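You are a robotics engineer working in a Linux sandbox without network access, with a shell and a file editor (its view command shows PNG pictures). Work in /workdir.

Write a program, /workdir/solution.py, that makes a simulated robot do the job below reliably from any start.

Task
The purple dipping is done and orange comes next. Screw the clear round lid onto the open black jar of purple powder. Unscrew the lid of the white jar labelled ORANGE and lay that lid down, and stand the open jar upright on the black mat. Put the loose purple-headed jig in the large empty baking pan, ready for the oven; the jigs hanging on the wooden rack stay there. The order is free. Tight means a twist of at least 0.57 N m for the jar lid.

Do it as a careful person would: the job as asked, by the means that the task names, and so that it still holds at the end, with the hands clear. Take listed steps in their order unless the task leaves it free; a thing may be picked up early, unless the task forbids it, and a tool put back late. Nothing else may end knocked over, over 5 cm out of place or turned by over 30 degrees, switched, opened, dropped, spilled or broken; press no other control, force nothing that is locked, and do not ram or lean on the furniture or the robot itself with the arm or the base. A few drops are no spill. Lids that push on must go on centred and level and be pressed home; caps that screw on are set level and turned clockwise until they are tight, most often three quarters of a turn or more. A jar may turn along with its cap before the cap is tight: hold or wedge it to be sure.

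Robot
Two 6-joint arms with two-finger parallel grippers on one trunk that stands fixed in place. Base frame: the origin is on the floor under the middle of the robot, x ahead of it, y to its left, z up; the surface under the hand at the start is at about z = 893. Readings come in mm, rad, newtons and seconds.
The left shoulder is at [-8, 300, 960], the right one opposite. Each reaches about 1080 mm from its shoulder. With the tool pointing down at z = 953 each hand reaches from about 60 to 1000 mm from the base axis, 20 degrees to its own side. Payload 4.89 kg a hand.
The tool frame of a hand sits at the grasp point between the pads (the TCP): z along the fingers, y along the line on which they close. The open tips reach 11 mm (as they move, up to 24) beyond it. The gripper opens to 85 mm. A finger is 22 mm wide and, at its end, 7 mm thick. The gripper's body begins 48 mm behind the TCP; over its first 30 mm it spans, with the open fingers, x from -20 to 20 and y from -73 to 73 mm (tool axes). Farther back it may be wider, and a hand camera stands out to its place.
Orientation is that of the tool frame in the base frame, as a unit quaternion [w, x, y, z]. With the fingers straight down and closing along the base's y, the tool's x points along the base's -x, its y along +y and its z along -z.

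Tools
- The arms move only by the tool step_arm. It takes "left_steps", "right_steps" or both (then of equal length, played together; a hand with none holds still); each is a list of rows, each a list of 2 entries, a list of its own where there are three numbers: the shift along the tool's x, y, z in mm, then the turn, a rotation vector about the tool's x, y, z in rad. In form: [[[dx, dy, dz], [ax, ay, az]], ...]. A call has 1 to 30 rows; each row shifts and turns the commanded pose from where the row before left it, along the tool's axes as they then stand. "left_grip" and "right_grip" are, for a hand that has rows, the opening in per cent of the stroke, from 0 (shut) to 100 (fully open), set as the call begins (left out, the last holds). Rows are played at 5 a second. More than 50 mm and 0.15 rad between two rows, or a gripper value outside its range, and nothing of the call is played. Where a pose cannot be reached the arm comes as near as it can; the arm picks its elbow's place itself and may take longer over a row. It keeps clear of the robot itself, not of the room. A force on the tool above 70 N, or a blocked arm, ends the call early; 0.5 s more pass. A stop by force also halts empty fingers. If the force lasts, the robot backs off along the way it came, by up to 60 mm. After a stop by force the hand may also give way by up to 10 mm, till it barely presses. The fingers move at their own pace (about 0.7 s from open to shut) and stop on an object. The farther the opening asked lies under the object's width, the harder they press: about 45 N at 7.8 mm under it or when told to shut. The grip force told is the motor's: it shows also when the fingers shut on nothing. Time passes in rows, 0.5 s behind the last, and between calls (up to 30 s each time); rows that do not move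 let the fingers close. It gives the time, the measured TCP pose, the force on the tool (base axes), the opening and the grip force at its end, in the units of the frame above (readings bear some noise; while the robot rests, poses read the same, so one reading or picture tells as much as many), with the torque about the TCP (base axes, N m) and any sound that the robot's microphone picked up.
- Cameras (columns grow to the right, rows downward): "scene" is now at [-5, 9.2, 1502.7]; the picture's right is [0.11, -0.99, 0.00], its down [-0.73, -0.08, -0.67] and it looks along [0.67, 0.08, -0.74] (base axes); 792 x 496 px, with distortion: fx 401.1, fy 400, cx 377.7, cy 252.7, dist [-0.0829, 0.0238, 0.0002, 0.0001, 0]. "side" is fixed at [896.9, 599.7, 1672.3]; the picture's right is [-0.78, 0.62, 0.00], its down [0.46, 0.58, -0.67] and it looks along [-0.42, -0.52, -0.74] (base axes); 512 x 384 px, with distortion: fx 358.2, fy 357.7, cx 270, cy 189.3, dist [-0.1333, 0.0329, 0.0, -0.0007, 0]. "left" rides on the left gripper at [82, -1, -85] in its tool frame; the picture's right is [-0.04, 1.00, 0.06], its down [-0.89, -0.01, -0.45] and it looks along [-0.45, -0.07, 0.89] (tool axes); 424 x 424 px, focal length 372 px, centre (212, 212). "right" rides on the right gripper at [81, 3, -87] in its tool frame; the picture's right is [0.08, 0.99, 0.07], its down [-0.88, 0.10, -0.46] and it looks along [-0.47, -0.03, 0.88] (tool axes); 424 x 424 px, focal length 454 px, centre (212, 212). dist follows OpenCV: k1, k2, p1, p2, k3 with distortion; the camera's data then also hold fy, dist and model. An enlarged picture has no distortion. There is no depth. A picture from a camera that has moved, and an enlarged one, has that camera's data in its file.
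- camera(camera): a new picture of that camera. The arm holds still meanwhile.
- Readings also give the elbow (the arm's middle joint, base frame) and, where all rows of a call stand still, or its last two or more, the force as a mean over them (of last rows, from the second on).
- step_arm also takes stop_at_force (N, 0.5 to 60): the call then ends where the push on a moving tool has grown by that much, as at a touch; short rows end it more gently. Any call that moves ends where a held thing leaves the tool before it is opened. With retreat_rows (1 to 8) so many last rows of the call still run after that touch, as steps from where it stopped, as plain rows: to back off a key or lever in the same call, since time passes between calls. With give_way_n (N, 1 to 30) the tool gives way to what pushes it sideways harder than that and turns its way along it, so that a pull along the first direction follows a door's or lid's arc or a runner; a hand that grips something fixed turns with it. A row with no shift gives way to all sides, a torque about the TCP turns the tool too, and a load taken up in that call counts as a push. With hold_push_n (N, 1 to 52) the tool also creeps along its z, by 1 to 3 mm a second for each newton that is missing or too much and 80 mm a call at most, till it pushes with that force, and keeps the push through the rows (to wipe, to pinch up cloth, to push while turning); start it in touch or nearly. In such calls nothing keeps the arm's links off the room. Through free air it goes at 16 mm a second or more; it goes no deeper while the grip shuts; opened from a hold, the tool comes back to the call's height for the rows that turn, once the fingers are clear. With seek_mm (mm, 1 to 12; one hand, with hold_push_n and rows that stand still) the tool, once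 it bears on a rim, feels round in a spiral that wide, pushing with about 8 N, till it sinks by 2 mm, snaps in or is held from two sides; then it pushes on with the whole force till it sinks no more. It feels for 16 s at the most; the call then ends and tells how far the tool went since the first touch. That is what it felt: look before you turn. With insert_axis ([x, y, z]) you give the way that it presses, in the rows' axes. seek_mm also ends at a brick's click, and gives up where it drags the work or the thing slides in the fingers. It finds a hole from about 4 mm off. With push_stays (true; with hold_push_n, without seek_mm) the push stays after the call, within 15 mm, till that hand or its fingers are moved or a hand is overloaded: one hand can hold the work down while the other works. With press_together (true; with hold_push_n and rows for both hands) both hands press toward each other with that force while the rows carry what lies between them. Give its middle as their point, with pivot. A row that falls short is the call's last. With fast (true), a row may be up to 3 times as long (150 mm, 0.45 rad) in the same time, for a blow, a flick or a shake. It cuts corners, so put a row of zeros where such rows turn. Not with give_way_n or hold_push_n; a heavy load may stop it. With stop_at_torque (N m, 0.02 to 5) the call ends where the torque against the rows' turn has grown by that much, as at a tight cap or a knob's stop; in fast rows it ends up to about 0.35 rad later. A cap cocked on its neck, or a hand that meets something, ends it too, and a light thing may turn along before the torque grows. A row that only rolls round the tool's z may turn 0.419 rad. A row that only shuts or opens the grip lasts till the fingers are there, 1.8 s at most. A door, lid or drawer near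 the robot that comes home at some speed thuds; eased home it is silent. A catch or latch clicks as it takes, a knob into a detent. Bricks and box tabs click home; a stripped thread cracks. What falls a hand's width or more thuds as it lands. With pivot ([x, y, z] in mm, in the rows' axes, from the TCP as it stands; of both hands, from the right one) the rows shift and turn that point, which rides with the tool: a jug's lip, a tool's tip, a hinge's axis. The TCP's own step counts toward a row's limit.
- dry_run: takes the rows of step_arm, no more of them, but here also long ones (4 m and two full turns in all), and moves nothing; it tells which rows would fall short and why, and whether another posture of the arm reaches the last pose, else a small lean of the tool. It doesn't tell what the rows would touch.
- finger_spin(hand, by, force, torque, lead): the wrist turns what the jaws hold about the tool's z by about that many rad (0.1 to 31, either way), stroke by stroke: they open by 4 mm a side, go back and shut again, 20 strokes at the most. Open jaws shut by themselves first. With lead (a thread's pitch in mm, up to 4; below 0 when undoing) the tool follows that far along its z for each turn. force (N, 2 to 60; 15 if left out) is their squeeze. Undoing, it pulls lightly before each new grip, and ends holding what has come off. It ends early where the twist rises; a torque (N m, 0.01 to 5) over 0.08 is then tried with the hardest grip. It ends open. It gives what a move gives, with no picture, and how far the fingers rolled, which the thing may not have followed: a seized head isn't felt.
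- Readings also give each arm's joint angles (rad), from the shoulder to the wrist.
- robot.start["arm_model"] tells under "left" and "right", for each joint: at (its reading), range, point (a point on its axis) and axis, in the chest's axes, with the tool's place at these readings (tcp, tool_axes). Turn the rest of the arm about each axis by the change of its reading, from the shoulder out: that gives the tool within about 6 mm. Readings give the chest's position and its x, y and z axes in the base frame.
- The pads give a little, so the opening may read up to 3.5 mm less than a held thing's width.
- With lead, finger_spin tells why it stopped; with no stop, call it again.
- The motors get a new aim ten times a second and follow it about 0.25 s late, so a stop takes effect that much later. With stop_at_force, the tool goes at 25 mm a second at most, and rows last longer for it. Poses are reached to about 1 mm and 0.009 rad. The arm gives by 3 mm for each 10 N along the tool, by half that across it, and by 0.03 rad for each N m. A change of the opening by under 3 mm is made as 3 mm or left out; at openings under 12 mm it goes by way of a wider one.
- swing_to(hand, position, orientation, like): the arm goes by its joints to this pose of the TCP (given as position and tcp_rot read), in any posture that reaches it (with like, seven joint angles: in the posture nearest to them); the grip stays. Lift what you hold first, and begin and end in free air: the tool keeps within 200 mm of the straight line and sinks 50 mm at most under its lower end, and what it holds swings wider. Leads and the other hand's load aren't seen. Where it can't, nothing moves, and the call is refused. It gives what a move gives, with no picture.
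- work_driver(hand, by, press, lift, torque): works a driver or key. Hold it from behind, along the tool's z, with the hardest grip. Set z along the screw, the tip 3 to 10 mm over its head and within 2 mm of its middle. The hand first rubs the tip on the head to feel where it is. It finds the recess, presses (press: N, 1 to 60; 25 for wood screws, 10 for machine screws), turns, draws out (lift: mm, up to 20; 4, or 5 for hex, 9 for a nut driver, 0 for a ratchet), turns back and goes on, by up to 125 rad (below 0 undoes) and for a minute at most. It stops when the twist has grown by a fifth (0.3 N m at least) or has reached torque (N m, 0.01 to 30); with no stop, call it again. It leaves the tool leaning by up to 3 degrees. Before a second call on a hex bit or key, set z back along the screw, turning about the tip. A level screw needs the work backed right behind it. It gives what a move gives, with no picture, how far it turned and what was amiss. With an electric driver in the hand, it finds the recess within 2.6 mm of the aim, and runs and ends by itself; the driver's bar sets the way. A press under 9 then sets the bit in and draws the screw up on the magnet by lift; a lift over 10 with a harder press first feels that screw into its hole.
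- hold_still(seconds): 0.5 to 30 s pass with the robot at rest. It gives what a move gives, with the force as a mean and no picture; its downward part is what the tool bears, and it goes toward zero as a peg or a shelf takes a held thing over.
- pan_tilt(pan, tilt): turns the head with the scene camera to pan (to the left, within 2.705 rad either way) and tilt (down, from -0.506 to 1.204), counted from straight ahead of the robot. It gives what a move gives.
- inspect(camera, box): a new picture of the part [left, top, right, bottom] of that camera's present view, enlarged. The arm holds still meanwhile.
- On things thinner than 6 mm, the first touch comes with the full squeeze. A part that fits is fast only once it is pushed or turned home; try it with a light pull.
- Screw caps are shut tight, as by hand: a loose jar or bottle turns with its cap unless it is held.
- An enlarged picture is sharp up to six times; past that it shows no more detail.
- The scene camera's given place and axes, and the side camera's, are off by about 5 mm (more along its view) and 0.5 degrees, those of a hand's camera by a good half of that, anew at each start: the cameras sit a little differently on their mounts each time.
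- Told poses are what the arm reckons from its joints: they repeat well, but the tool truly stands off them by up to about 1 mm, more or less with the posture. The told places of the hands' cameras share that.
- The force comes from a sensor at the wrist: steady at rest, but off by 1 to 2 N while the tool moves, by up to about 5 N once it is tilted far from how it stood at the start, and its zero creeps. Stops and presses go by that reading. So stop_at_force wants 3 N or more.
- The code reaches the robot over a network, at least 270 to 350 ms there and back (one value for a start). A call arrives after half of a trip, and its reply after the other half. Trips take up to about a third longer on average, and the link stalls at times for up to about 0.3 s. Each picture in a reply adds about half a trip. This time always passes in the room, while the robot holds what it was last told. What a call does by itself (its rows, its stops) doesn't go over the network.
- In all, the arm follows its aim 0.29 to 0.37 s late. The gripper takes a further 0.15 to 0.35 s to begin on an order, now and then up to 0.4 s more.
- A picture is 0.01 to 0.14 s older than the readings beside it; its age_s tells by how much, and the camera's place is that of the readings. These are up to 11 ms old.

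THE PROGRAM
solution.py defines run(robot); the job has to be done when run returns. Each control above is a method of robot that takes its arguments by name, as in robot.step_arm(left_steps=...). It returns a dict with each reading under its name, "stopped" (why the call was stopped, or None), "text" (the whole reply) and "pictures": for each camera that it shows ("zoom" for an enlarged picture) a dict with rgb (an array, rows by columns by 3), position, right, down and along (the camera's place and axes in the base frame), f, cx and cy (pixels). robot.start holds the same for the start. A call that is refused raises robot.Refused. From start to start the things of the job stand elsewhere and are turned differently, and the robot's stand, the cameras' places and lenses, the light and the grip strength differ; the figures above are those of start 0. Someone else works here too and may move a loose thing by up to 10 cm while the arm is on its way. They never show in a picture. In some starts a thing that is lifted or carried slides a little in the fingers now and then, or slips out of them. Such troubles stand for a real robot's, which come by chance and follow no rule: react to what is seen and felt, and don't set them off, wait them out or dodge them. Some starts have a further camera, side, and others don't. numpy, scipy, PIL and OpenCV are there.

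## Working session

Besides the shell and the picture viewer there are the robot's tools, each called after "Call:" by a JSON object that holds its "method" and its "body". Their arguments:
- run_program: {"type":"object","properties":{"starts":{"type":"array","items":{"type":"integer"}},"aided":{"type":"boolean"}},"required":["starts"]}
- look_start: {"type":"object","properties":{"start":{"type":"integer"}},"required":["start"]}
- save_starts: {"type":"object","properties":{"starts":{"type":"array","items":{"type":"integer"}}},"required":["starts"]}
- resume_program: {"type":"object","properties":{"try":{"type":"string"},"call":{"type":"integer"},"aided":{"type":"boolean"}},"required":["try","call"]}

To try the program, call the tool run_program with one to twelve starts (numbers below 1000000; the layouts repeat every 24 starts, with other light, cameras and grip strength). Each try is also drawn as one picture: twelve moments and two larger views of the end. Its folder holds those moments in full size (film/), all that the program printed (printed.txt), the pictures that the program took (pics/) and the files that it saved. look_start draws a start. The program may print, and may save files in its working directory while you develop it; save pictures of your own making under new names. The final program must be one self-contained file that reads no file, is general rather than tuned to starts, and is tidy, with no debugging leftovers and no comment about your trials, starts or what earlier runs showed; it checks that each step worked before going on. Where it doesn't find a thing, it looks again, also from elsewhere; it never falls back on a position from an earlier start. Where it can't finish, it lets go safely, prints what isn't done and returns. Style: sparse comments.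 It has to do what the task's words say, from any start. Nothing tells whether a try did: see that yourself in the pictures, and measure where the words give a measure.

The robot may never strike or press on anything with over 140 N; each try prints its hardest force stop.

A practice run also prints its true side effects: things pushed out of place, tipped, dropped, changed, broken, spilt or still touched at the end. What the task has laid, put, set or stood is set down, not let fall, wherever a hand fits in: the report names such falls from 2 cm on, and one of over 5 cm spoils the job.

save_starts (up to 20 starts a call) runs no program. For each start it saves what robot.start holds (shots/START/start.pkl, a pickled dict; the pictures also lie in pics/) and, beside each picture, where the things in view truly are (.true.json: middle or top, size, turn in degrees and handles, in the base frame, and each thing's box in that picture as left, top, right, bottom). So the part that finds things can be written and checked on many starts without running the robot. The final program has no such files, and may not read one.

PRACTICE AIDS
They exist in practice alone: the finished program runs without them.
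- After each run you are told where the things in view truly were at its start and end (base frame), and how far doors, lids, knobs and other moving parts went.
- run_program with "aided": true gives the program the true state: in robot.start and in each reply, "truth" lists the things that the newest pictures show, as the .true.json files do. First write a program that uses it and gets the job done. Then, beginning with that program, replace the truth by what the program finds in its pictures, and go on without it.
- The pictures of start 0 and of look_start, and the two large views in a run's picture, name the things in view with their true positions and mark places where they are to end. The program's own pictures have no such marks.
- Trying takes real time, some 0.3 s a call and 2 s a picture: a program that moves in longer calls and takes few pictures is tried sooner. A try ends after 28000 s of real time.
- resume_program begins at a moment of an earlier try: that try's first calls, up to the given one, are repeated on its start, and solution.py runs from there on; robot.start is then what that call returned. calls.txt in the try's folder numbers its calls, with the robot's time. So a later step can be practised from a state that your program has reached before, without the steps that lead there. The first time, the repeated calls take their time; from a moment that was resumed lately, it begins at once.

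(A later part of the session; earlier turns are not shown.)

```bash
cd /workdir && cat src/1_base.py src/2_vision.py
```

```text
"""Shuts the purple jar, opens the orange jar on the mat and lays the purple jig in the baking pan.

Lengths are in mm, angles in rad, places in the base frame.
"""
from dataclasses import dataclass, replace
from itertools import islice

import cv2
import numpy as np
from scipy import ndimage, optimize
from scipy.sparse.csgraph import dijkstra
from scipy.spatial.transform import Rotation

DEG = np.pi / 180
UP = np.array([0.0, 0.0, 1.0])
DOWNWARD = 90 * DEG
HOLD_DIP = 25 * DEG
STROKE = 28 * DEG
TIGHT = 0.8  # N m, with a margin over the 0.57 asked

# First guesses; the true sizes are seen and felt.
JAR_HEIGHT = 66.0
LID_HEIGHT = 11.0
LID_WALL = 3.4
JIG_LENGTH = 55.0
PAN_HEIGHT = 12.0

TRAVEL_HEIGHT = 125.0
CARRY_HEIGHT = 34.0
EASY_REACH = 860.0


class Setback(Exception):
    """A step did not work out."""


# Geometry

def turn(axis, angle):
    return cv2.Rodrigues(np.asarray(axis, float) * angle)[0]


def rotvec(matrix):
    return Rotation.from_matrix(matrix).as_rotvec()


def heading(angle):
    return np.array([np.cos(angle), np.sin(angle), 0.0])


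def bearing(v):
    return np.arctan2(v[1], v[0])


def apart(a, b):
    return np.linalg.norm(np.asarray(a)[..., :2] - np.asarray(b)[..., :2], axis=-1)


def at_height(p, z):
    return np.array([p[0], p[1], z], float)


@dataclass
class Disc:
    centre: np.ndarray
    radius: float
    score: float = 0.0

    def seen_at(self, pic, z):
        """The disc on level z that looks the same in the picture."""
        eye = np.asarray(pic["position"])
        scale = (z - eye[2]) / (self.centre[2] - eye[2])
        return Disc(eye + scale * (self.centre - eye), scale * self.radius, self.score)


@dataclass
class Jig:
    centre: np.ndarray
    hook: float
    score: float = 0.0


@dataclass
class Rect:
    centre: np.ndarray
    half: np.ndarray
    angle: float
    score: float = 0.0

    def depth(self, points):
        """How far the points lie inside the edge."""
        local = (np.asarray(points)[..., :2] - self.centre[:2]) @ turn(UP, self.angle)[:2, :2]
        return (self.half - np.abs(local)).min(-1)

    def point(self, a, b):
        return self.centre + turn(UP, self.angle) @ [a, b, 0.0]


def route(start, goal, points, price):
    """The cheapest way in short legs between the points; None if there is none."""
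    nodes = np.vstack([start, goal, points])
    lengths, prices = apart(nodes[None], nodes[:, None]) + 0.01, price(nodes)
    legs = np.where(lengths < 35, lengths * (prices[None] + prices[:, None]), 0)
    distances, onward = dijkstra(legs, indices=1, return_predecessors=True)
    if np.isinf(distances[0]):
        return None
    way = [0]
    while way[-1] != 1:
        way.append(onward[way[-1]])
    return nodes[way]


# Pictures

def project(pic, points):
    d = np.asarray(points, float) - pic["position"]
    depth = np.maximum(d @ pic["along"], 1.0)
    x, y = d @ pic["right"] / depth, d @ pic["down"] / depth
    if pic.get("dist") is not None:
        k1, k2, p1, p2, k3 = pic["dist"]
        r2 = np.minimum(x * x + y * y, 3.0)
        s = 1 + r2 * (k1 + r2 * (k2 + r2 * k3))
        x, y = (x * s + 2 * p1 * x * y + p2 * (r2 + 2 * x * x),
                y * s + 2 * p2 * x * y + p1 * (r2 + 2 * y * y))
    return np.stack([pic["f"] * x + pic["cx"], pic.get("fy", pic["f"]) * y + pic["cy"]], -1)


def colours_at(pic, points):
    """Colours of a grid of points, and which of them are in the picture."""
    uv = (project(pic, points) - 0.5).astype(np.float32)
    rows, cols = pic["rgb"].shape[:2]
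    seen = (uv >= 0).all(-1) & (uv[..., 0] <= cols - 1) & (uv[..., 1] <= rows - 1)
    rgb = cv2.remap(np.asarray(pic["rgb"], np.float32), uv, None, cv2.INTER_LINEAR,
                    borderMode=cv2.BORDER_REPLICATE)
    return rgb, seen


def balanced(pic, rgb):
    """Logarithms of colours, counted from the picture's commonest colour."""
    return np.log(rgb + 12.0) - np.median(np.log(pic["rgb"][::4, ::4] + 12.0), axis=(0, 1))


def blur(image, sigma):
    return cv2.GaussianBlur(np.asarray(image, np.float32), (0, 0), sigma)


class Plan:
    """A picture redrawn on a level plane: rows run along its x, columns along its y."""

    def __init__(self, pic, centre, half, cell, angle=0.0):
        self.pic, self.cell = pic, cell
        self.centre = np.array(centre, float)
        self.axes = turn(UP, angle)[:, :2]
        self.middle = np.round(np.broadcast_to(half, 2) / cell).astype(int)
        self.points = self.place(np.moveaxis(np.indices(2 * self.middle + 1), 0, -1))
        self.rgb, self.seen = colours_at(pic, self.points)

    def place(self, index):
        return self.centre + (np.asarray(index) - self.middle) * self.cell @ self.axes.T

    def read(self, image, points):
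        index = (np.asarray(points) - self.centre) @ self.axes / self.cell + self.middle
        return ndimage.map_coordinates(np.asarray(image, np.float32), np.moveaxis(index, -1, 0),
                                       order=1, mode="nearest")

    def log_rgb(self, sigma):
        return balanced(self.pic, blur(self.rgb, sigma / self.cell))

    def light(self, sigma):
        return self.log_rgb(sigma).mean(-1)

    def morph(self, image, operation, width):
        size = int(width / self.cell) // 2 * 2 + 1
        kernel = cv2.getStructuringElement(cv2.MORPH_ELLIPSE, (size, size))
        return cv2.morphologyEx(np.asarray(image, np.float32), operation, kernel)

    def edges(self, sigma, weak):
        """Edge directions as complex doubled angles; their length nears one well above `weak`."""
        gx, gy = np.gradient(self.log_rgb(sigma), self.cell, axis=(0, 1))
        field = ((gx + 1j * gy) ** 2).mean(-1)
        return field / (np.abs(field) + weak ** 2) * self.seen


# Finding things

def bench_height(pics, lowest, highest):
    """The level on which the pictures agree best."""
    def agreement(z):
        views = []
        for pic in pics:
            plan = Plan(pic, [640, 0, z], (260, 520), 2.5)
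            slope = np.hypot(*np.gradient(plan.light(2.5)))
            slope = slope / (slope + 0.05)
            views.append((blur(slope, 1.5) - blur(slope, 6), plan.seen))
        total = 0.0
        for i, (a, seen_a) in enumerate(views):
            for b, seen_b in views[:i]:
                both = seen_a & seen_b
                total += (a * b)[both].sum() / (np.linalg.norm(a[both]) * np.linalg.norm(b[both]) + 20)
        return total

    rough = max(np.arange(lowest, highest, 8.0), key=agreement)
    return max(rough + np.arange(-6.0, 7.0, 2.0), key=agreement)


def outline_scores(plan, field, outline, directions):
    """How well an outline (complex offsets) centred on each cell matches the edge field."""
    rows, cols = (np.round(part / plan.cell).astype(int) for part in (outline.real, outline.imag))
    half = max(np.abs(rows).max(), np.abs(cols).max())
    kernel = np.zeros((2 * half + 1,) * 2, complex)
    np.add.at(kernel, (rows + half, cols + half), directions / len(outline))
    return sum(cv2.filter2D(part(field).astype(np.float32), -1, part(kernel).astype(np.float32),
                            borderType=cv2.BORDER_CONSTANT) for part in (np.real, np.imag))


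def rect_outline(a, b, angle):
    t = np.linspace(-0.9, 0.9, 80)
    points = np.r_[a + 1j * b * t, -a + 1j * b * t, a * t + 1j * b, a * t - 1j * b]
    return points * np.exp(1j * angle), np.repeat([1, -1, 1j, -1j], len(t)) * np.exp(1j * angle)


def fit_rect(plan, field, power, halves, angles):
    """The rectangle that best follows a field of outward normals raised to `power`."""
    soft = blur(field.real, 1.3) + 1j * blur(field.imag, 1.3)
    guesses = []
    for angle in angles:
        for a, b in halves:
            outline, normals = rect_outline(a, b, angle)
            scores = outline_scores(plan, soft, outline, normals ** power)
            peak = np.unravel_index(scores.argmax(), scores.shape)
            guesses.append((scores[peak], *plan.place(peak)[:2], a, b, 100 * angle))

    def misfit(v, image):
        outline, normals = rect_outline(v[2], v[3], v[4] / 100)
        points = np.c_[v[0] + outline.real, v[1] + outline.imag, np.zeros(len(outline))]
        values = plan.read(image.real, points) + 1j * plan.read(image.imag, points)
        return -(values * np.conj(normals ** power)).real.mean()

    fits = [optimize.minimize(misfit, guess[1:], args=(soft,), method="Nelder-Mead", options={
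        "initial_simplex": guess[1:] + np.r_[np.zeros((1, 5)), 4 * np.eye(5)], "xatol": 0.2})
        for guess in sorted(guesses)[-4:]]
    v = min(fits, key=lambda fit: fit.fun).x
    return Rect(at_height(v, plan.centre[2]), v[2:4], v[4] / 100, -misfit(v, field))


def find_mat(pic, z):
    plan = Plan(pic, [660, -30, z], (350, 520), 3.0)
    gx, gy = np.gradient(plan.light(2.0), plan.cell)
    field = (gx + 1j * gy) / (np.hypot(gx, gy) + 0.015) * plan.seen
    halves = [(a, a * ratio) for a in np.arange(146, 196, 6) for ratio in (1.2, 1.24, 1.28, 1.32, 1.36)]
    mat = fit_rect(plan, field, 1, halves, np.arange(-15, 16, 2.5) * DEG)
    return mat if mat.score > 0.35 else None


def find_pans(pic, around, half):
    plan = Plan(pic, around, half, 2.5)
    halves = [(a, a * ratio) for a in np.arange(116, 158, 6) for ratio in (0.66, 0.7, 0.74)]
    pan = fit_rect(plan, plan.edges(2.0, 0.03), 2, halves, np.arange(0, 180, 4) * DEG)
    return [pan] if pan.score > 0.5 else []


def find_discs(plan, radii, least):
    field = plan.edges(0.9 * plan.cell, 0.012)
    ring = np.exp(1j * np.linspace(0, 2 * np.pi, 360, endpoint=False))
    scores = np.stack([outline_scores(plan, field, r * ring, ring ** 2) for r in radii])
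    best = scores.max(0)
    peaks = np.argwhere((best == ndimage.maximum_filter(best, int(24 / plan.cell))) & (best > least))
    discs = [Disc(plan.place(i), radii[scores[:, i[0], i[1]].argmax()], best[tuple(i)]) for i in peaks]
    return sorted(discs, key=lambda disc: -disc.score)


def fit_far_edge(pic, disc):
    """Refines a disc on the side away from the camera, where no wall confuses its outline."""
    angles = bearing(disc.centre - pic["position"]) + np.linspace(-100, 100, 101) * DEG
    rays = np.c_[np.cos(angles), np.sin(angles), np.zeros(len(angles))]
    offsets = np.arange(-80, 81) * 0.1
    rgb, seen = colours_at(pic, disc.centre + rays[:, None] * (disc.radius + offsets)[:, None])
    slope = ndimage.gaussian_filter(np.sqrt(rgb), (0.7, 3, 0), order=(0, 1, 0), mode="nearest")
    strength = np.sqrt(np.linalg.norm(slope, axis=-1)) * seen
    basis = np.c_[rays[:, :2], np.ones(len(rays))]
    trials = np.mgrid[-3.6:3.7:0.3, -3.6:3.7:0.3, -2.1:2.8:0.3].reshape(3, -1).T
    columns = np.clip(np.round(trials @ basis.T * 10).astype(int) + 80, 0, 160)
    shift = trials[strength[np.arange(len(rays)), columns].sum(1).argmax()]
    near = np.abs(offsets - (basis @ shift)[:, None]) < 0.9
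    edge = offsets[(strength * near).argmax(1)]
    for _ in range(8):
        weight = (strength * near).max(1) / (1 + ((edge - basis @ shift) / 0.25) ** 2)
        shift = np.linalg.lstsq(basis * weight[:, None], edge * weight, rcond=None)[0]
    share = np.mean(np.abs(edge - basis @ shift) < 0.4)
    return Disc(disc.centre + at_height(shift, 0), disc.radius + shift[2], share)


def wall_colours(pic, disc):
    """Colours of the wall that a jar with this top would show to the camera."""
    angles = bearing(pic["position"] - disc.centre) + np.linspace(-80, 80, 41) * DEG
    ring = disc.centre + 0.9 * disc.radius * np.array([heading(angle) for angle in angles])
    return balanced(pic, colours_at(pic, ring[:, None] - np.arange(16, 54, 1.5)[:, None] * UP)[0])


def shows_orange(pic, disc):
    red, green, blue = np.moveaxis(wall_colours(pic, disc), -1, 0)
    return np.mean((red - green > 0.25) & (red - blue > 0.55)) > 0.003


def face_colours(pic, disc):
    plan = Plan(pic, disc.centre, disc.radius, 1.0)
    return plan.log_rgb(0.8)[apart(plan.points, disc.centre) < 0.85 * disc.radius]


def is_lid(pic, disc):
    dim, bright = np.percentile(face_colours(pic, disc).mean(-1), [10, 90])
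    return disc.radius > 25.5 and dim > 0.1 and bright - dim < 0.22


def is_purple_mouth(pic, disc):
    colours = face_colours(pic, disc)
    red, green, blue = np.median(colours, 0)
    dim, bright = np.percentile(colours.mean(-1), [10, 90])
    return (blue - green > 0.08 and red - green > -0.25 and bright - dim > 0.18
            and np.median(wall_colours(pic, disc)) < green - 0.15)


def find_tops(plan, test):
    return [disc for disc in find_discs(plan, np.arange(22, 39, 0.8), 0.66) if not test or test(plan.pic, disc)]


def find_jigs(plan):
    """Small purple blobs; the thin collar points from the head to the hook."""
    red, green, blue = np.moveaxis(plan.log_rgb(0.7), -1, 0)
    violet = np.clip(np.minimum(blue - green, 3 * (red - green) + 0.2), 0, None)
    violet = plan.morph(violet, cv2.MORPH_TOPHAT, 26) * plan.seen
    heads = blur(plan.morph(violet, cv2.MORPH_OPEN, 6), 2 / plan.cell)
    jigs = []
    for peak in np.argwhere((heads == ndimage.maximum_filter(heads, int(40 / plan.cell))) & (heads > 0.2)):
        strength = heads[tuple(peak)]
        labels = ndimage.label(np.maximum(violet, heads) > 0.5 * strength)[0]
        blob = ndimage.binary_fill_holes(labels == labels[tuple(peak)])
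        thickness = ndimage.distance_transform_edt(blob) * plan.cell
        head = plan.points[thickness > 0.7 * thickness.max()].mean(0)
        points = plan.points[blob]
        span = apart(points, head)
        if 3.5 < thickness.max() < 11 and span.max() < 30:
            collar = points[span > 0.85 * span.max()].mean(0)
            jigs.append(Jig(head, bearing(collar - head), strength))
    return sorted(jigs, key=lambda jig: -jig.score)


def free_room(plan, mat):
    """Distance from each cell to the nearest thing on the mat or its edge, and to the nearest bulky thing."""
    inside = (mat.depth(plan.points) > 0) & plan.seen
    light = plan.light(1.3)
    level = np.percentile(light[inside], 35)
    bare = inside & (np.abs(light - level) < 0.2)
    ground = (blur(light * bare, 25 / plan.cell) + 0.01 * level) / (blur(bare, 25 / plan.cell) + 0.01)
    taken = np.abs(light - ground) > 0.2
    labels, _ = ndimage.label(taken)
    taken &= np.bincount(labels.ravel())[labels] * plan.cell ** 2 > 60
    solid = ndimage.binary_fill_holes(taken & (mat.depth(plan.points) > 10))
    bulky = taken & (plan.morph(plan.morph(solid, cv2.MORPH_OPEN, 78), cv2.MORPH_DILATE, 36) > 0)
    bulky[-1] = True
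    return [ndimage.distance_transform_edt(free) * plan.cell for free in (inside & ~taken, ~bulky)]
```

```bash
cd /workdir && cat src/3_arm.py src/4_job.py
```

```text
# Arms

STILL = [[0.0, 0.0, 0.0], [0.0, 0.0, 0.0]]


def tool(azimuth, dip):
    """Tool axes with the fingers `dip` below level; pointing down, the camera stands out to `azimuth`."""
    z = np.cos(dip) * heading(azimuth) - np.sin(dip) * UP
    y = heading(azimuth - 90 * DEG)
    return np.stack([np.cross(y, z), y, z], 1)


def tip_reach(opening):
    """How far the fingertips stand beyond the TCP."""
    return np.sqrt(57.15 ** 2 - (opening / 2 - 5.3) ** 2) - 32.4


def hand_balls(position, azimuth, dip, opening):
    """Centres and radii of balls that cover the hand."""
    finger = ((opening / 2 + 2, 5, 12), (opening / 2 + 10, -25, 16), (opening / 4 + 32, -60, 21))
    balls = np.array([(0, side * y, z, r) for y, z, r in finger for side in (-1, 1)]
                     + [(0, 0, -70, 25), (-40, 0, -102, 20), (0, 0, -125, 40), (0, 0, -180, 42), (0, 0, -242, 60)])
    return position + balls[:, :3] @ tool(azimuth, dip).T, balls[:, 3]


def gap_to_jars(centres, radii, jars):
    gaps = [np.hypot(np.maximum(apart(centres, jar.centre) - jar.radius, 0),
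                     np.maximum(centres[:, 2] - jar.centre[2], 0)) - radii for jar in jars]
    return np.min(gaps, initial=100.0)


class Arm:
    def __init__(self, robot, readings, side):
        self.robot, self.readings, self.side = robot, readings, side
        self.outward = 1 if side == "left" else -1
        self.camera_error = np.zeros(3)
        model = readings["arm_model"][side]
        chest, origin = np.array(readings["chest axes"]), np.array(readings["chest position"])
        self.rest, self.limits = np.array(model["at"]), np.array(model["range"]).T
        self.pivots, self.axes = np.array(model["point"]) @ chest + origin, np.array(model["axis"]) @ chest
        self.rest_pose = np.array(model["tcp"]) @ chest + origin, (np.array(model["tool_axes"]) @ chest).T

    def reading(self, name):
        return np.array(self.readings[f"{self.side}_{name}"], float)

    @property
    def position(self):
        return self.reading("position")

    @property
    def frame(self):
        return Rotation.from_quat(np.roll(self.reading("tcp_rot"), -1)).as_matrix()

    @property
    def azimuth(self):
        return (bearing(self.frame[:, 1]) + 90 * DEG) % (360 * DEG)

    @property
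    def dip(self):
        return np.arctan2(-self.frame[2, 2], self.frame[2, 0])

    @property
    def opening(self):
        return float(self.reading("finger_gap"))

    @property
    def tips(self):
        return self.position[2] - tip_reach(self.opening)

    @property
    def holding(self):
        return self.opening > 2.5 and self.reading("finger_force") > 8

    def forward(self, joints):
        rot, shift, pivots, axes = np.eye(3), np.zeros(3), [], []
        for pivot, axis, angle in zip(self.pivots, self.axes, joints - self.rest):
            pivots.append(rot @ pivot + shift)
            axes.append(rot @ axis)
            step = turn(axis, angle)
            shift, rot = shift + rot @ (pivot - step @ pivot), rot @ step
        return rot @ self.rest_pose[0] + shift, rot @ self.rest_pose[1], np.array(pivots), np.array(axes)

    def wrists_for(self, position, azimuth, dip):
        """Where the wrist joints lie in that pose; None if it is out of reach."""
        joints, frame = self.rest, tool(azimuth, dip)
        for _ in range(40):
            tcp, rot, pivots, axes = self.forward(joints)
            error = np.r_[(position - tcp) / 300, rotvec(frame @ rot.T)]
            if np.abs(error).max() < 2e-3:
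                return pivots[4:6]
            jacobian = np.c_[np.cross(axes, tcp - pivots) / 300, axes].T * (self.limits[1] > self.limits[0])
            step = jacobian.T @ np.linalg.solve(jacobian @ jacobian.T + 1e-3 * np.eye(6), error)
            joints = np.clip(joints + step * min(1, 0.3 / np.abs(step).max()), *self.limits)
        return None

    def reaches(self, point, margin=6.0):
        farther = point + margin * heading(bearing(point - self.pivots[0])) + 50 * UP
        return self.wrists_for(farther, 180 * DEG, DOWNWARD) is not None

    def play(self, rows, opening=None, **options):
        """Plays rows and tells why they were stopped, if they were."""
        if opening is not None:
            options[self.side + "_grip"] = float(np.clip(opening / 0.85, 0, 100))
        for first in range(0, len(rows), 30):
            self.readings.update(self.robot.step_arm(**{self.side + "_steps": rows[first:first + 30]}, **options))
            if self.readings["stopped"]:
                break
        return self.readings["stopped"]

    def rows(self, poses, stride=45.0, swing=0.14):
        """Rows through the poses, each given as (position, azimuth, dip)."""
        rows, last, frame = [], np.r_[self.position, self.azimuth, self.dip], self.frame
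        for pose in poses:
            change = np.r_[pose] - last
            count = int(max(np.linalg.norm(change[:3]) / stride, np.linalg.norm(change[3:]) / swing)) + 1
            for _ in range(count):
                last = last + change / count
                after = tool(*last[3:])
                rows.append([(change[:3] / count @ frame).tolist(), rotvec(frame.T @ after).tolist()])
                frame = after
        return rows

    def follow(self, poses, opening=None, stride=45.0, slack=6.0, **options):
        stopped = self.play(self.rows(poses, stride), opening, **options)
        if not stopped and np.linalg.norm(self.position - poses[-1][0]) > 2.5:
            stopped = self.play([STILL] * 2)
        if stopped or np.linalg.norm(self.position - poses[-1][0]) > slack:
            raise Setback(stopped or f"the {self.side} hand fell short")

    def settle(self, position):
        """Takes up what a move through free air has left of the way."""
        for _ in range(2):
            if np.linalg.norm(self.position - position) > 1.0:
                self.follow([(position, self.azimuth, self.dip)], stride=2.0)

    def at_level(self, z):
        return at_height(self.position, z), self.azimuth, DOWNWARD

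    def grip(self, opening):
        stopped = self.play([STILL], opening)
        if stopped:
            raise Setback(stopped)

    def take(self, least, most):
        self.grip(0)
        if not (self.holding and least < self.opening < most):
            raise Setback(f"the {self.side} hand closed to {self.opening:.0f} mm")

    def touch(self, point, above, below):
        """Lowers the TCP toward `point`, gently from `above` it to `below` it, until the tool bears on something."""
        for height, stride in ((above, 5.0), (-below, 1.5)):
            goal = point + height * UP
            if goal[2] < self.position[2]:
                stopped = self.play(self.rows([(goal, self.azimuth, DOWNWARD)], stride), stop_at_force=4.5)
                if stopped and "force" not in stopped:
                    raise Setback(stopped)
                if stopped:
                    return True
        return False

    def picture(self):
        pic = self.robot.camera(camera=self.side)["pictures"][self.side]
        return dict(pic, position=pic["position"] - self.frame @ self.camera_error)


# The workplace

class Bench:
    """What is known of the workplace, and how the hands find their way about it."""

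    def __init__(self, robot):
        self.robot, self.readings = robot, dict(robot.start)
        self.left, self.right = (Arm(robot, self.readings, side) for side in ("left", "right"))
        self.z = self.overview = self.mat = self.mat_plan = self.room = self.bulk_room = None
        self.jars = {}
        self.doubts = []
        self.blocked_holds = []
        self.head_errors = []

    def survey(self):
        """Finds the mat and feels how high it lies."""
        hands = min(self.left.position[2], self.right.position[2])
        pics = [self.robot.camera(camera=name)["pictures"][name] for name in ("scene", "left", "right")]
        self.z = bench_height(pics, hands - 480, hands - 90)
        self.park(straight_back=True)
        for pan in (0.03, 0.35, -0.3):
            self.robot.pan_tilt(pan=pan, tilt=float(np.arctan2(pics[0]["position"][2] - self.z, 620)))
            self.overview = self.robot.camera(camera="scene")["pictures"]["scene"]
            self.mat = find_mat(self.overview, self.z)
            if self.mat:
                break
        else:
            raise Setback("the mat is not in sight")
        pic = self.map_mat()
        room = self.room
        for jar in find_tops(Plan(pic, self.mat.centre + JAR_HEIGHT * UP, self.mat.half + 60, 1.3), is_purple_mouth):
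            room = np.minimum(room, apart(self.mat_plan.points, jar.centre) - 100)
        bare = self.mat_plan.place(np.unravel_index(room.argmax(), room.shape))
        # The line of sight meets the bare spot however high the mat truly lies.
        rise = (pic["position"] - bare) / (pic["position"] - bare)[2]
        arm = self.right if self.right.reaches(bare - 60 * rise) else self.left
        bare = bare + tip_reach(0) * UP
        arm.follow([(at_height(bare + 60 * rise, bare[2] + 140), 180 * DEG, DOWNWARD)], 0)
        arm.follow([(bare + 60 * rise, 180 * DEG, DOWNWARD)], stride=5.0, stop_at_force=4.5)
        if not arm.play(arm.rows([(bare - 60 * rise, 180 * DEG, DOWNWARD)], 3.0), stop_at_force=4.5):
            raise Setback("the mat was not felt")
        self.z = arm.tips
        self.park()
        self.mat = find_mat(pic, self.z)
        if not self.mat:
            raise Setback("the mat does not lie where it was felt")

    def rise(self, arm):
        if arm.position[2] < self.z + TRAVEL_HEIGHT - 5:
            arm.follow([(at_height(arm.position, self.z + TRAVEL_HEIGHT), arm.azimuth, arm.dip)], slack=30.0)

    def park(self, arms=None, straight_back=False):
        for arm in arms or (self.left, self.right):
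            berth = np.array([330, 25 + 455 * arm.outward, self.z + 280])
            if apart(arm.position, berth) > 30:
                self.rise(arm)
                back = [(np.r_[berth[0], arm.position[1:]], arm.azimuth, arm.dip)] if straight_back else []
                arm.follow(back + [(berth, 180 * DEG, DOWNWARD)], 85, slack=30.0)

    def travel(self, arm, position, azimuth, opening):
        """Takes an empty hand to a place above the jars."""
        self.rise(arm)
        goal = at_height(position, max(position[2], self.z + TRAVEL_HEIGHT))
        arm.follow([(goal, azimuth, DOWNWARD)], opening, slack=15.0)

    def zoom(self, centre, half):
        corners = centre + np.array([(a, b, c) for a in (-1, 1) for b in (-1, 1) for c in (0, 1)]) * (*half, 80)
        uv = np.clip(project(self.overview, corners), 0, self.overview["rgb"].shape[1::-1])
        box = [int(edge) for edge in (*uv.min(0), *uv.max(0))]
        pic = self.robot.inspect(camera="scene", box=box)["pictures"]["zoom"]
        error = np.median(self.head_errors, 0) if self.head_errors else np.zeros(3)
        return dict(pic, position=pic["position"] - error, head_error=error)

    def note_head_error(self, pic, guess, true):
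        """Learns how the head camera is off from a thing that it saw and a hand has measured."""
        if "head_error" in pic:
            error = pic["head_error"] + guess.seen_at(pic, true.centre[2]).centre - true.centre
            if np.linalg.norm(error) < 30:
                self.head_errors.append(error)

    def map_mat(self):
        pic = self.zoom(self.mat.centre, self.mat.half + 40)
        if self.head_errors:
            self.mat = find_mat(pic, self.z) or self.mat
        self.mat_plan = Plan(pic, self.mat.centre, self.mat.half + 5, 1.0, self.mat.angle)
        self.room, self.bulk_room = free_room(self.mat_plan, self.mat)
        return pic

    def views(self, side):
        """Pictures of the bench with their middles: the head's, nearest to `side` first, then the hands'."""
        self.park()
        sides = sorted((0, -1, 1), key=lambda s: abs(s - side))
        for s in sides:
            middle = self.mat.point(-30 * abs(s), s * (self.mat.half[1] + 130) + 40 * abs(s))
            yield self.zoom(middle, (230, 290)), middle
        for s in sides:
            arm = self.left if s > 0 else self.right
            middle = self.mat.point(0, s * (self.mat.half[1] + 90) + 90 * abs(s))
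            for back in (190, 90):
                self.travel(arm, middle + [-back, 0, 280], 180 * DEG, 85)
                yield arm.picture(), middle
            self.park()

    def locate(self, name, side, finder, sure=lambda pic, thing: True):
        """The first good find and its picture; doubtful finds count only if there is no other."""
        doubtful = []
        for pic, middle in self.views(side):
            for thing in finder(pic, middle):
                failures = sum(apart(thing.centre, place) < 20 for place in self.doubts)
                if not failures and sure(pic, thing):
                    self.park()
                    return thing, pic
                doubtful.append((failures + 2 * (not sure(pic, thing)), thing, pic))
        if not doubtful:
            raise Setback(f"the {name} is not in sight")
        return min(doubtful, key=lambda find: find[0])[1:]

    def locate_top(self, name, side, height, test, **options):
        def finder(pic, middle):
            tops = find_tops(Plan(pic, middle + height * UP, (290, 360), 1.3), test)
            return [top for top in tops if self.mat.depth(top.centre) > -220]
        return self.locate(name, side, finder, **options)

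    def sight(self, arm, guess, azimuth, least=0.65):
        """Looks at a round top from straight above it."""
        self.travel(arm, guess.centre + 70 * UP, azimuth, 85)
        pic = arm.picture()
        for top in find_discs(Plan(pic, guess.centre, 90, 0.7), guess.radius + np.arange(-3.2, 4.5, 0.8), least):
            if apart(top.centre, guess.centre) < 45:
                return fit_far_edge(pic, top)
        self.doubts.append(guess.centre)
        raise Setback("a thing is not where it was seen")

    def measure(self, arm, guess, level_known=False):
        """Looks from several sides: the errors of the camera and of the level turn with the hand, and cancel."""
        azimuths = (180 + arm.outward * np.array([45, -135, -45, 135])) * DEG
        for _ in range(3):
            views = []
            for azimuth in azimuths:
                views.append((self.sight(arm, guess, azimuth), arm.frame))
                views.sort(key=lambda view: -view[0].score)
                if len(views) > 1 and views[1][0].score > 0.85:
                    break
            (a, frame_a), (b, frame_b) = views[:2]
            error = np.r_[np.linalg.solve((frame_a - frame_b)[:2, :2], (a.centre - b.centre)[:2]), 0]
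            top = Disc(at_height(a.centre - frame_a @ error, guess.centre[2]), (a.radius + b.radius) / 2)
            if apart(top.centre, guess.centre) < 9 and np.linalg.norm(error) < 11:
                if level_known:
                    arm.camera_error += error
                return top
            guess = top
        raise Setback("two views of a thing do not agree")

    def feel(self, arm, top, opening):
        """Finds the height of a jar's top with the fingertips."""
        point = top.centre + tip_reach(opening) * UP
        arm.follow([(point + 22 * UP, arm.azimuth, DOWNWARD)], opening)
        if not arm.touch(point, 14, 14):
            raise Setback("no jar was felt")
        top = replace(top, centre=at_height(top.centre, arm.tips))
        arm.follow([arm.at_level(arm.position[2] + 8)])
        return top

    def other_jars(self, place):
        return [jar for jar in self.jars.values() if apart(jar.centre, place) > 25]

    def grasp_azimuth(self, arm, point, opening):
        """The turn of the hand that best keeps its fingers off the things around `point`."""
        def merit(azimuth):
            centres, radii = hand_balls(point + tip_reach(opening) * UP, azimuth, DOWNWARD, opening)
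            room = np.where(self.mat.depth(centres[:2]) > 15, self.mat_plan.read(self.room, centres[:2]), 15)
            return (min(gap_to_jars(centres, radii, self.other_jars(point)), 20) + min(room.min(), 15)
                    - 2 * abs(azimuth - (180 - 80 * arm.outward) * DEG))
        return max(np.arange(80, 281, 10) * DEG, key=merit)

    def hold_pose(self, jar, azimuth, back=0.0):
        centre = at_height(jar.centre, max((self.z + jar.centre[2]) / 2 - 3, self.z + 29))
        return centre - 8 * heading(azimuth) - back * tool(azimuth, HOLD_DIP)[:, 2], azimuth, HOLD_DIP

    def plan_hold(self, arm, jar):
        """The clearest way for that arm to hold a jar from the side, as (clearance, azimuth)."""
        def clearance(azimuth):
            wrists = arm.wrists_for(*self.hold_pose(jar, azimuth))
            if wrists is None or any(apart(place, jar.centre) < 30 and abs(angle - azimuth) < 15 * DEG
                                     for place, angle in self.blocked_holds):
                return -100.0
            behind = (wrists - self.mat.point(self.mat.half[0], 0)) @ heading(self.mat.angle)
            gaps = [wrists[:, 2].min() - self.z - 100, -20 - behind.max(), 30]
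            for back in (0, 35, 70):
                centres, radii = hand_balls(*self.hold_pose(jar, azimuth, back), 85)
                over_bulk = np.maximum(self.mat_plan.read(self.bulk_room, centres), centres[:, 2] - self.z - 32)
                gaps += [gap_to_jars(centres, radii, self.other_jars(jar.centre)), (over_bulk - radii).min()]
            return min(gaps)

        square = (180 + 90 * arm.outward) * DEG
        options = [(clearance(azimuth), azimuth) for azimuth in square + np.arange(-48, 49, 6) * DEG]
        return max(options, key=lambda option: option[0] - 3 * abs(option[1] - square))

    def free_spots(self, radius, from_jars):
        """Places on the mat with that much room around them, roomiest first, each with its spare room."""
        points, spare = self.mat_plan.points[::4, ::4], self.room[::4, ::4] - radius
        for jar in self.jars.values():
            spare = np.minimum(spare, apart(points, jar.centre) - from_jars)
        while spare.max() > 0:
            best = np.unravel_index(spare.argmax(), spare.shape)
            yield points[best], spare[best]
            spare = np.where(apart(points, points[best]) < 20, 0, spare)

    def plan_way(self, arm, goal):
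        """A way around the jars that stays over bare mat as far as it can."""
        def price(points):
            room = np.where(self.mat.depth(points) > 0, self.mat_plan.read(self.room, points), 0)
            return 1 + 4 * np.exp(-room / 20) + 12 * np.exp(-self.mat_plan.read(self.bulk_room, points) / 20)

        ends = np.array([arm.position, goal])
        points = np.array([self.mat.point(a, b) for a in np.arange(10 - self.mat.half[0], self.mat.half[0] - 10, 15)
                           for b in np.arange(-600, 600, 15)])
        usable = (self.mat.depth(points) > min(self.mat.depth(ends).min(), 0) - 15) & (
            apart(points, arm.pivots[0]) < max(*apart(ends, arm.pivots[0]), EASY_REACH))
        for jar in self.jars.values():
            usable &= apart(points, jar.centre) > min(*apart(ends, jar.centre), jar.radius + 64)
        return route(*ends, points[usable], price)

    def carry(self, arm, goal, azimuth):
        """Carries a held thing low, to above where the TCP is to be at `goal`."""
        way, z = self.plan_way(arm, goal), goal[2] + CARRY_HEIGHT
        if way is None:
            way, z = [arm.position, goal], goal[2] + TRAVEL_HEIGHT - 20
        if z < arm.position[2]:
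            arm.follow([arm.at_level(z)], stride=5.0, stop_at_force=6)
        azimuths = np.linspace(arm.azimuth, azimuth, len(way))
        arm.follow([(at_height(p, z), angle, DOWNWARD) for p, angle in zip(way, azimuths)], stride=36.0)

    def set_down(self, arm, goal, leeway=8.0):
        if not arm.holding:
            raise Setback("the thing has slipped out of the fingers")
        if not arm.touch(goal, 10, 15) or arm.position[2] > goal[2] + leeway:
            raise Setback("the thing did not come to rest on the bench")
        arm.grip(arm.opening + 14)

    def hold(self, arm, jar):
        clearance, azimuth = self.plan_hold(arm, jar)
        if clearance < -8:
            raise Setback("there is no room to hold the jar")
        ready = self.hold_pose(jar, azimuth, 70)
        self.blocked_holds.append((jar.centre, azimuth))
        arm.follow([(at_height(ready[0] - 60 * heading(azimuth), self.z + TRAVEL_HEIGHT + 10), azimuth, HOLD_DIP),
                    (ready[0] + 60 * UP, azimuth, HOLD_DIP), ready], 85)
        arm.follow([self.hold_pose(jar, azimuth)], stride=5.0, stop_at_force=8)
        self.blocked_holds.pop()
        arm.take(1.5 * jar.radius, 2.2 * jar.radius)
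        return azimuth

    def let_go(self, arm):
        """Frees a hand, setting down what it carries, and takes it away."""
        if arm.dip < 60 * DEG:
            arm.grip(85)
            arm.follow([(arm.position - 70 * arm.frame[:, 2], arm.azimuth, arm.dip)], stride=15.0)
        elif arm.holding:
            arm.follow([arm.at_level(arm.position[2] + 2)])
            arm.touch(at_height(arm.position, self.z), 100, 0)
            arm.grip(arm.opening + 14)
        self.park([arm])

    def clear_hands(self):
        for arm in sorted((self.left, self.right), key=lambda arm: -arm.dip):
            for _ in range(3):
                try:
                    self.let_go(arm)
                    break
                except (Setback, self.robot.Refused) as trouble:
                    print(f"The {arm.side} hand is not clear yet: {trouble}")
```

```bash
cd /workdir && cat src/5_steps.py
```

```text
# The job

def grip_point(top, depth):
    """Where the TCP goes for the fingertips to hold a lid down to `depth` under its top."""
    return top.centre + (tip_reach(2 * top.radius) - depth) * UP


def lid_on_jar(pic, lid, rim):
    """The lid at its true level if it lies on that rim, else None."""
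    raised = rim and lid.seen_at(pic, rim.centre[2] + LID_HEIGHT)
    return raised if raised and apart(raised.centre, rim.centre) < 30 else None


class Job(Bench):
    def __init__(self, robot):
        super().__init__(robot)
        self.purple_rim = self.orange_rim = self.orange_home = self.orange_stand = None
        self.clear_lid_place = self.jig_place = None
        self.jig_misses = 0

    def sharing(self, *places, held=None):
        """The arm that works from above at these places, and the one that holds the jar."""
        def merit(pair):
            return (all(pair[0].reaches(place + 50 * UP) for place in places),
                    held is None or self.plan_hold(pair[1], held)[0] > -3)
        return max((self.right, self.left), (self.left, self.right), key=merit)

    def pick_up(self, arm, place, azimuth, opening, widths, on_bench=True, sight_line=UP):
        """Grips a flat thing on the sight line through `place`; returns how high the TCP is over its underside."""
        floor = place[2]
        arm.follow([(place + 48 * UP, azimuth, DOWNWARD)], opening, stride=5.0, stop_at_force=6)
        if on_bench:
            if not arm.touch(place + tip_reach(opening) * UP, 7, 10):
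                raise Setback("the bench was not felt")
            if not 0 < arm.tips - floor < 4:
                floor = arm.tips
        height = max(arm.tips, floor) if on_bench else floor
        place = place + sight_line * (floor - place[2]) / sight_line[2]
        point = at_height(place, height + tip_reach(np.mean(widths)) + 1)
        arm.follow([arm.at_level(point[2]), (point, azimuth, DOWNWARD)], stride=5.0, stop_at_force=6)
        arm.take(*widths)
        return arm.position[2] - floor

    def pick_lid(self, arm, lid, on_bench=True):
        place, opening = lid.centre - LID_HEIGHT * UP, min(2 * lid.radius + 14, 81)
        azimuth = self.grasp_azimuth(arm, place, opening)
        if apart(self.sight(arm, lid, azimuth).centre, lid.centre) > 6:
            raise Setback("the lid has moved")
        return self.pick_up(arm, place, azimuth, opening, (1.8 * lid.radius, 2.2 * lid.radius), on_bench)

    def lay_lid(self, arm, place, hang):
        lid = Disc(at_height(place, self.z + LID_HEIGHT), arm.opening / 2)
        goal = at_height(place, self.z + hang)
        self.carry(arm, goal, self.grasp_azimuth(arm, at_height(place, self.z), arm.opening + 14))
        self.set_down(arm, goal)
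        self.sight(arm, lid, arm.azimuth, least=0.55)

    def leave_jar(self, arm, jar, toward):
        """Takes a lid sideways off a jar, so that it can be lowered."""
        z = max(arm.position[2], jar.centre[2] + 36)
        aside = next((point for point in np.linspace(jar.centre, toward, 30)
                      if all(apart(point, other.centre) > 100 for other in self.jars.values())), toward)
        arm.follow([arm.at_level(z)], stride=20.0)
        azimuth = self.grasp_azimuth(arm, at_height(aside, self.z), 80)
        arm.follow([(at_height(aside, z), azimuth, DOWNWARD)], stride=20.0)

    def regrip(self, arm, point, azimuth, width):
        arm.grip(width + 12)
        arm.follow([(arm.position, azimuth, DOWNWARD)])
        arm.settle(point)
        arm.take(width - 6, width + 6)

    # Purple jar

    def shut_purple_jar(self):
        def is_clear_lid(pic, lid):
            return lid.score > 0.88 and not shows_orange(pic, lid.seen_at(pic, self.z + JAR_HEIGHT))

        self.map_mat()
        guess, pic = self.locate_top("clear lid", 0, LID_HEIGHT, is_lid, sure=is_clear_lid)
        rim = self.purple_rim
        lid = lid_on_jar(pic, guess, rim)
        if lid:
            turner, holder = self.sharing(rim.centre, held=rim)
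            lid = self.feel(turner, self.measure(turner, lid), 0)
            if lid.centre[2] - rim.centre[2] > LID_HEIGHT - 3:
                self.seat_lid(turner, rim, self.pick_lid(turner, lid, on_bench=False))
        else:
            mouth = self.locate_top("purple jar", 0, JAR_HEIGHT, is_purple_mouth)[0]
            turner, holder = self.sharing(mouth.centre, guess.centre, held=mouth)
            lid = self.measure(turner, guess, level_known=True)
            self.note_head_error(pic, guess, lid)
            self.clear_lid_place = lid.centre
            rim = self.measure(turner, replace(mouth, radius=lid.radius - LID_WALL))
            rim = self.purple_rim = self.feel(turner, rim, 2 * rim.radius - 9)
            self.jars["purple"] = Disc(rim.centre + 6 * UP, lid.radius)
            self.seat_lid(turner, rim, self.pick_lid(turner, lid))
        self.screw_on(turner, holder, replace(rim, centre=at_height(turner.position, rim.centre[2])), 2 * lid.radius)

    def seat_lid(self, arm, rim, hang):
        """Taps the held lid about until it sinks over the jar's neck, or else lays it back."""
        on_rim = rim.centre + hang * UP
        arm.follow([arm.at_level(on_rim[2] + 14)], stride=20.0)
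        arm.follow([(on_rim + 14 * UP, arm.azimuth, DOWNWARD)], stride=20.0)
        points = on_rim + np.mgrid[-5:5.1:0.2, -5:5.1:0.2, 0:1].reshape(3, -1).T
        chance = 1 / (1 + apart(points, on_rim) ** 2)
        for _ in range(25):
            point, z = points[chance.argmax()], min(arm.position[2] + 4, on_rim[2] + 14)
            arm.follow([arm.at_level(z), (at_height(point, z), arm.azimuth, DOWNWARD)], stride=2.0)
            if not arm.touch(point, 16, 14) or not arm.holding or arm.position[2] > on_rim[2] + 6:
                break
            if arm.position[2] < on_rim[2] - 3:
                return
            chance *= np.clip((apart(points, arm.position) / 0.9) ** 2, 0.02, 1)
        if arm.holding:
            self.leave_jar(arm, rim, self.clear_lid_place)
            self.lay_lid(arm, self.clear_lid_place, hang)
        raise Setback("the lid did not go over the neck")

    def screw_on(self, turner, holder, rim, width):
        point = rim.centre + (tip_reach(width) - 4) * UP
        turner.grip(width + 12)
        turner.follow([(turner.position, self.plan_hold(holder, rim)[1], DOWNWARD)])
        turner.follow([(point, turner.azimuth, DOWNWARD)], stride=5.0, stop_at_force=6)
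        middle = self.hold(holder, rim)
        for _ in range(11):
            self.regrip(turner, point, middle + STROKE, width)
            stopped = turner.play([[[0, 0, 1.2], [0, 0, 0]]] + [[[0, 0, 0.02], [0, 0, STROKE / 12]]] * 24,
                                  stop_at_torque=0.2)
            if stopped and self.tighten(turner, point, middle, width):
                return
        raise Setback("the lid does not get tight")

    def tighten(self, arm, point, middle, width):
        """Inches the lid on, and lets go while the twist is still on it so that it is not turned back."""
        self.regrip(arm, point, middle + STROKE / 2, width)
        slack = arm.reading("torque")[2]
        for _ in range(24):
            if arm.play([[[0, 0, 0], [0, 0, DEG]], STILL, STILL]):
                return False
            twist = arm.reading("torque")[2] - slack
            if twist >= TIGHT:
                arm.grip(width + 12)
                print(f"The purple jar is shut with {twist:.2f} N m.")
                return True
        return False

    # Orange jar

    def open_orange_jar(self):
        if self.orange_rim:
            return self.fetch_white_lid()
        last = self.jars.pop("orange", None)
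        self.map_mat()
        guess, pic = self.locate_top("orange jar", 0 if last else -1, JAR_HEIGHT, self.is_white_jar, sure=shows_orange)
        turner, holder = self.sharing(guess.centre)
        top = self.approach_jar(turner, guess, 180 * DEG)
        self.note_head_error(pic, guess, top)
        if self.orange_home is None:
            self.orange_home = top.centre
        if self.orange_stand is None or apart(top.centre, self.orange_stand) > 10 or self.plan_hold(holder, top)[0] < 0:
            top = self.move_orange_jar(turner, holder, top)
        self.jars["orange"] = top
        hang = self.unscrew(turner, holder, top)
        self.orange_rim = Disc(top.centre - 3 * UP, top.radius - LID_WALL)
        self.let_go(holder)
        place = self.white_lid_place(turner, top)
        self.leave_jar(turner, top, place)
        self.lay_lid(turner, place, hang)

    def white_lid_place(self, arm, lid):
        """A roomy place near the lid, or else the one where its jar first stood."""
        options = sorted(islice(self.free_spots(lid.radius + 6, 100), 30),
                         key=lambda option: apart(option[0], lid.centre) - 10 * min(option[1], 12))
        return next((spot for spot, _ in options if arm.reaches(spot + 75 * UP)), self.orange_home)

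    def is_white_jar(self, pic, top):
        return top.score > 0.8 and is_lid(pic, top) and len(self.other_jars(top.centre)) == len(self.jars)

    def approach_jar(self, arm, guess, azimuth):
        top = self.feel(arm, self.sight(arm, guess, azimuth), 30)
        return self.sight(arm, top, azimuth)

    def move_orange_jar(self, turner, holder, top):
        """Stands the jar, still shut, on a free part of the mat where the other hand can hold it."""
        def merit(option):
            spot, spare = option
            if not turner.reaches(spot + (JAR_HEIGHT + 30) * UP) or apart(spot, self.orange_home) < 90:
                return -1000
            clearance = self.plan_hold(holder, replace(top, centre=at_height(spot, top.centre[2])))[0]
            return min(spare, 14) + min(clearance, 20) - 0.01 * apart(spot, self.mat.centre)

        options = list(islice(self.free_spots(top.radius + 3, 110), 30))
        if not options:
            raise Setback("there is no room on the mat")
        stand = self.orange_stand = max(options, key=merit)[0]
        point = grip_point(top, LID_HEIGHT + 4)
        azimuth = self.grasp_azimuth(turner, top.centre, 85) if self.mat.depth(top.centre) > 0 else turner.azimuth
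        turner.follow([(point + 28 * UP, azimuth, DOWNWARD)], 85)
        turner.follow([(point, azimuth, DOWNWARD)], stride=5.0, stop_at_force=6)
        turner.take(1.8 * top.radius, 2.2 * top.radius)
        goal = at_height(stand, point[2])
        self.carry(turner, goal, azimuth)
        self.set_down(turner, goal, leeway=14.0)
        top = replace(top, centre=at_height(stand, top.centre[2]))
        return self.approach_jar(turner, top, self.plan_hold(holder, top)[1])

    def unscrew(self, turner, holder, top):
        """Ends with the lid lifted off; returns how high the TCP is over its underside."""
        point, width = grip_point(top, LID_HEIGHT - 2), 2 * top.radius
        turner.follow([(point + 22 * UP, self.plan_hold(holder, top)[1], DOWNWARD)], width + 14)
        turner.follow([(point, turner.azimuth, DOWNWARD)], stride=5.0, stop_at_force=6)
        middle = self.hold(holder, top)
        for stroke in range(14):
            self.regrip(turner, point + min(0.45 * stroke, 2) * UP, middle - STROKE, width)
            turner.follow([(turner.position + 0.45 * UP, middle + STROKE, DOWNWARD)])
            slack = turner.reading("ft_force")[2]
            turner.play([[[0, 0, -3], [0, 0, 0]], STILL, STILL])
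            if abs(turner.reading("ft_force")[2] - slack) > 2.5:
                turner.play([[[0, 0, 3], [0, 0, 0]]])
            elif not turner.play([[[0, 0, -2], [0, 0, 0]]] * 8, stop_at_force=5):
                return tip_reach(width) + 2
        raise Setback("the lid does not come off")

    def fetch_white_lid(self):
        """Lays down a lid that did not get to its place."""
        def is_white_lid(pic, lid):
            return lid.score > 0.85 and is_lid(pic, lid) and not lid_on_jar(pic, lid, self.purple_rim)

        self.map_mat()
        guess, pic = self.locate_top("white lid", 0, LID_HEIGHT, is_white_lid)
        lid = lid_on_jar(pic, guess, self.orange_rim)
        arm = self.sharing((lid or guess).centre)[0]
        place = self.white_lid_place(arm, lid or guess)
        if lid:
            hang = self.pick_lid(arm, self.feel(arm, self.measure(arm, lid), 0), on_bench=False)
            self.leave_jar(arm, self.orange_rim, place)
        else:
            hang = self.pick_lid(arm, self.measure(arm, guess))
        self.lay_lid(arm, place, hang)

    def check_orange_jar(self):
        if not self.orange_rim:
            raise Setback("the jar is not open")
        rim = self.sight(self.sharing(self.orange_rim.centre)[0], self.orange_rim, 180 * DEG)
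        if self.mat.depth(rim.centre) < rim.radius:
            raise Setback("the jar is not on the mat")

    # Jig

    def put_jig_in_pan(self):
        def pans(pic, middle):
            return find_pans(pic, middle + PAN_HEIGHT * UP, (280, 340))

        def jigs(pic, middle):
            return [jig for jig in find_jigs(Plan(pic, middle + 4 * UP, (290, 360), 1.0))
                    if self.mat.depth(jig.centre) > -170 or pan.depth(jig.centre) > -100]

        for _ in range(4):
            pan = self.locate("baking pan", 1, pans)[0]
            side = 0 if self.jig_place is None else round((self.jig_place - self.mat.centre)[1] / 500)
            jig = self.locate("purple jig", side, jigs)[0]
            if pan.depth(np.array([jig.centre, jig.centre + JIG_LENGTH * heading(jig.hook)])).min() > 15:
                return
            self.move_jig(jig, pan)
        raise Setback("the jig does not get into the pan")

    def move_jig(self, jig, pan):
        """Takes the jig to the pan, or else to where the other hand can take it on."""
        self.map_mat()
        arm, other = sorted((self.left, self.right), key=lambda arm: (
            not arm.reaches(jig.centre + 75 * UP), not arm.reaches(pan.centre), apart(arm.pivots[0], jig.centre)))
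        jig, hang = self.pick_jig(arm, jig)
        to_head = -0.4 * JIG_LENGTH * heading(jig.hook)

        def carry_to(middle):
            self.jig_place = at_height(middle + to_head, self.z + hang)
            self.carry(arm, self.jig_place, arm.azimuth)

        if arm.reaches(pan.centre):
            carry_to(pan.centre)
            for now in find_pans(self.zoom(pan.centre, (240, 280)), pan.centre, 290):
                if apart(now.centre, pan.centre) > 25 and arm.reaches(now.centre):
                    carry_to(now.centre)
        else:
            carry_to(self.relay_spot(to_head, arm.azimuth))
        self.set_down(arm, self.jig_place)
        self.park()

    def relay_spot(self, to_head, azimuth):
        """A place that both hands reach, with room for the jig and for fingers around its head."""
        def spare(spot):
            room = self.mat_plan.read(self.room, [spot + to_head, spot, spot - to_head]) - (25, 10, 12)
            hand = hand_balls(spot + to_head + tip_reach(36) * UP, azimuth, DOWNWARD, 36)
            return min(*room, gap_to_jars(*hand, self.jars.values()))

        spots = sorted((spot for spot, _ in islice(self.free_spots(14, 80), 60)), key=spare, reverse=True)
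        for spot in spots:
            if all(arm.reaches(spot + to_head + 75 * UP, margin=20) for arm in (self.left, self.right)):
                return spot
        raise Setback("there is no place that both hands reach")

    def pick_jig(self, arm, jig):
        """Grips the jig across its head; returns how it lay and how high the TCP is over its underside."""
        def look():
            pic = arm.picture()
            seen = find_jigs(Plan(pic, jig.centre, 70, 0.5))
            if not seen:
                self.doubts.append(jig.centre)
                raise Setback("the jig is not where it was seen")
            return seen[0], pic["position"] - seen[0].centre

        def along():
            return (jig.hook - 90 * DEG) % (180 * DEG) + 90 * DEG

        self.travel(arm, jig.centre, along(), 60)
        jig, _ = look()
        arm.follow([(at_height(jig.centre, self.z + 70), along(), DOWNWARD)], 36, stride=5.0, stop_at_force=6)
        jig, line = look()
        # After a miss the grip is shifted, in case a finger came down on a neighbour.
        shift = turn(UP, jig.hook)[:, :2] @ ((0, 0), (7, 0), (0, 6), (0, -6), (-6, 0))[self.jig_misses % 5]
        self.jig_misses += 1
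        hang = self.pick_up(arm, at_height(jig.centre + shift, self.z), arm.azimuth, 32, (5, 24), sight_line=line)
        self.jig_misses = 0
        return jig, hang


def run(robot):
    job = Job(robot)

    def attempt(step, tries):
        for _ in range(tries):
            try:
                step()
                return True
            except (Setback, ValueError, robot.Refused) as trouble:
                print(f"Setback in {step.__name__}: {trouble}")
            finally:
                job.clear_hands()
        return False

    ready = attempt(job.survey, 3)
    for step, tries, what in ((job.shut_purple_jar, 6, "screwing the clear lid onto the purple jar"),
                              (job.open_orange_jar, 6, "unscrewing the orange jar's lid and laying it down"),
                              (job.check_orange_jar, 2, "standing the open orange jar on the mat"),
                              (job.put_jig_in_pan, 7, "putting the jig in the baking pan")):
        print(f"{'Done' if ready and attempt(step, tries) else 'Not done'}: {what}.")
```

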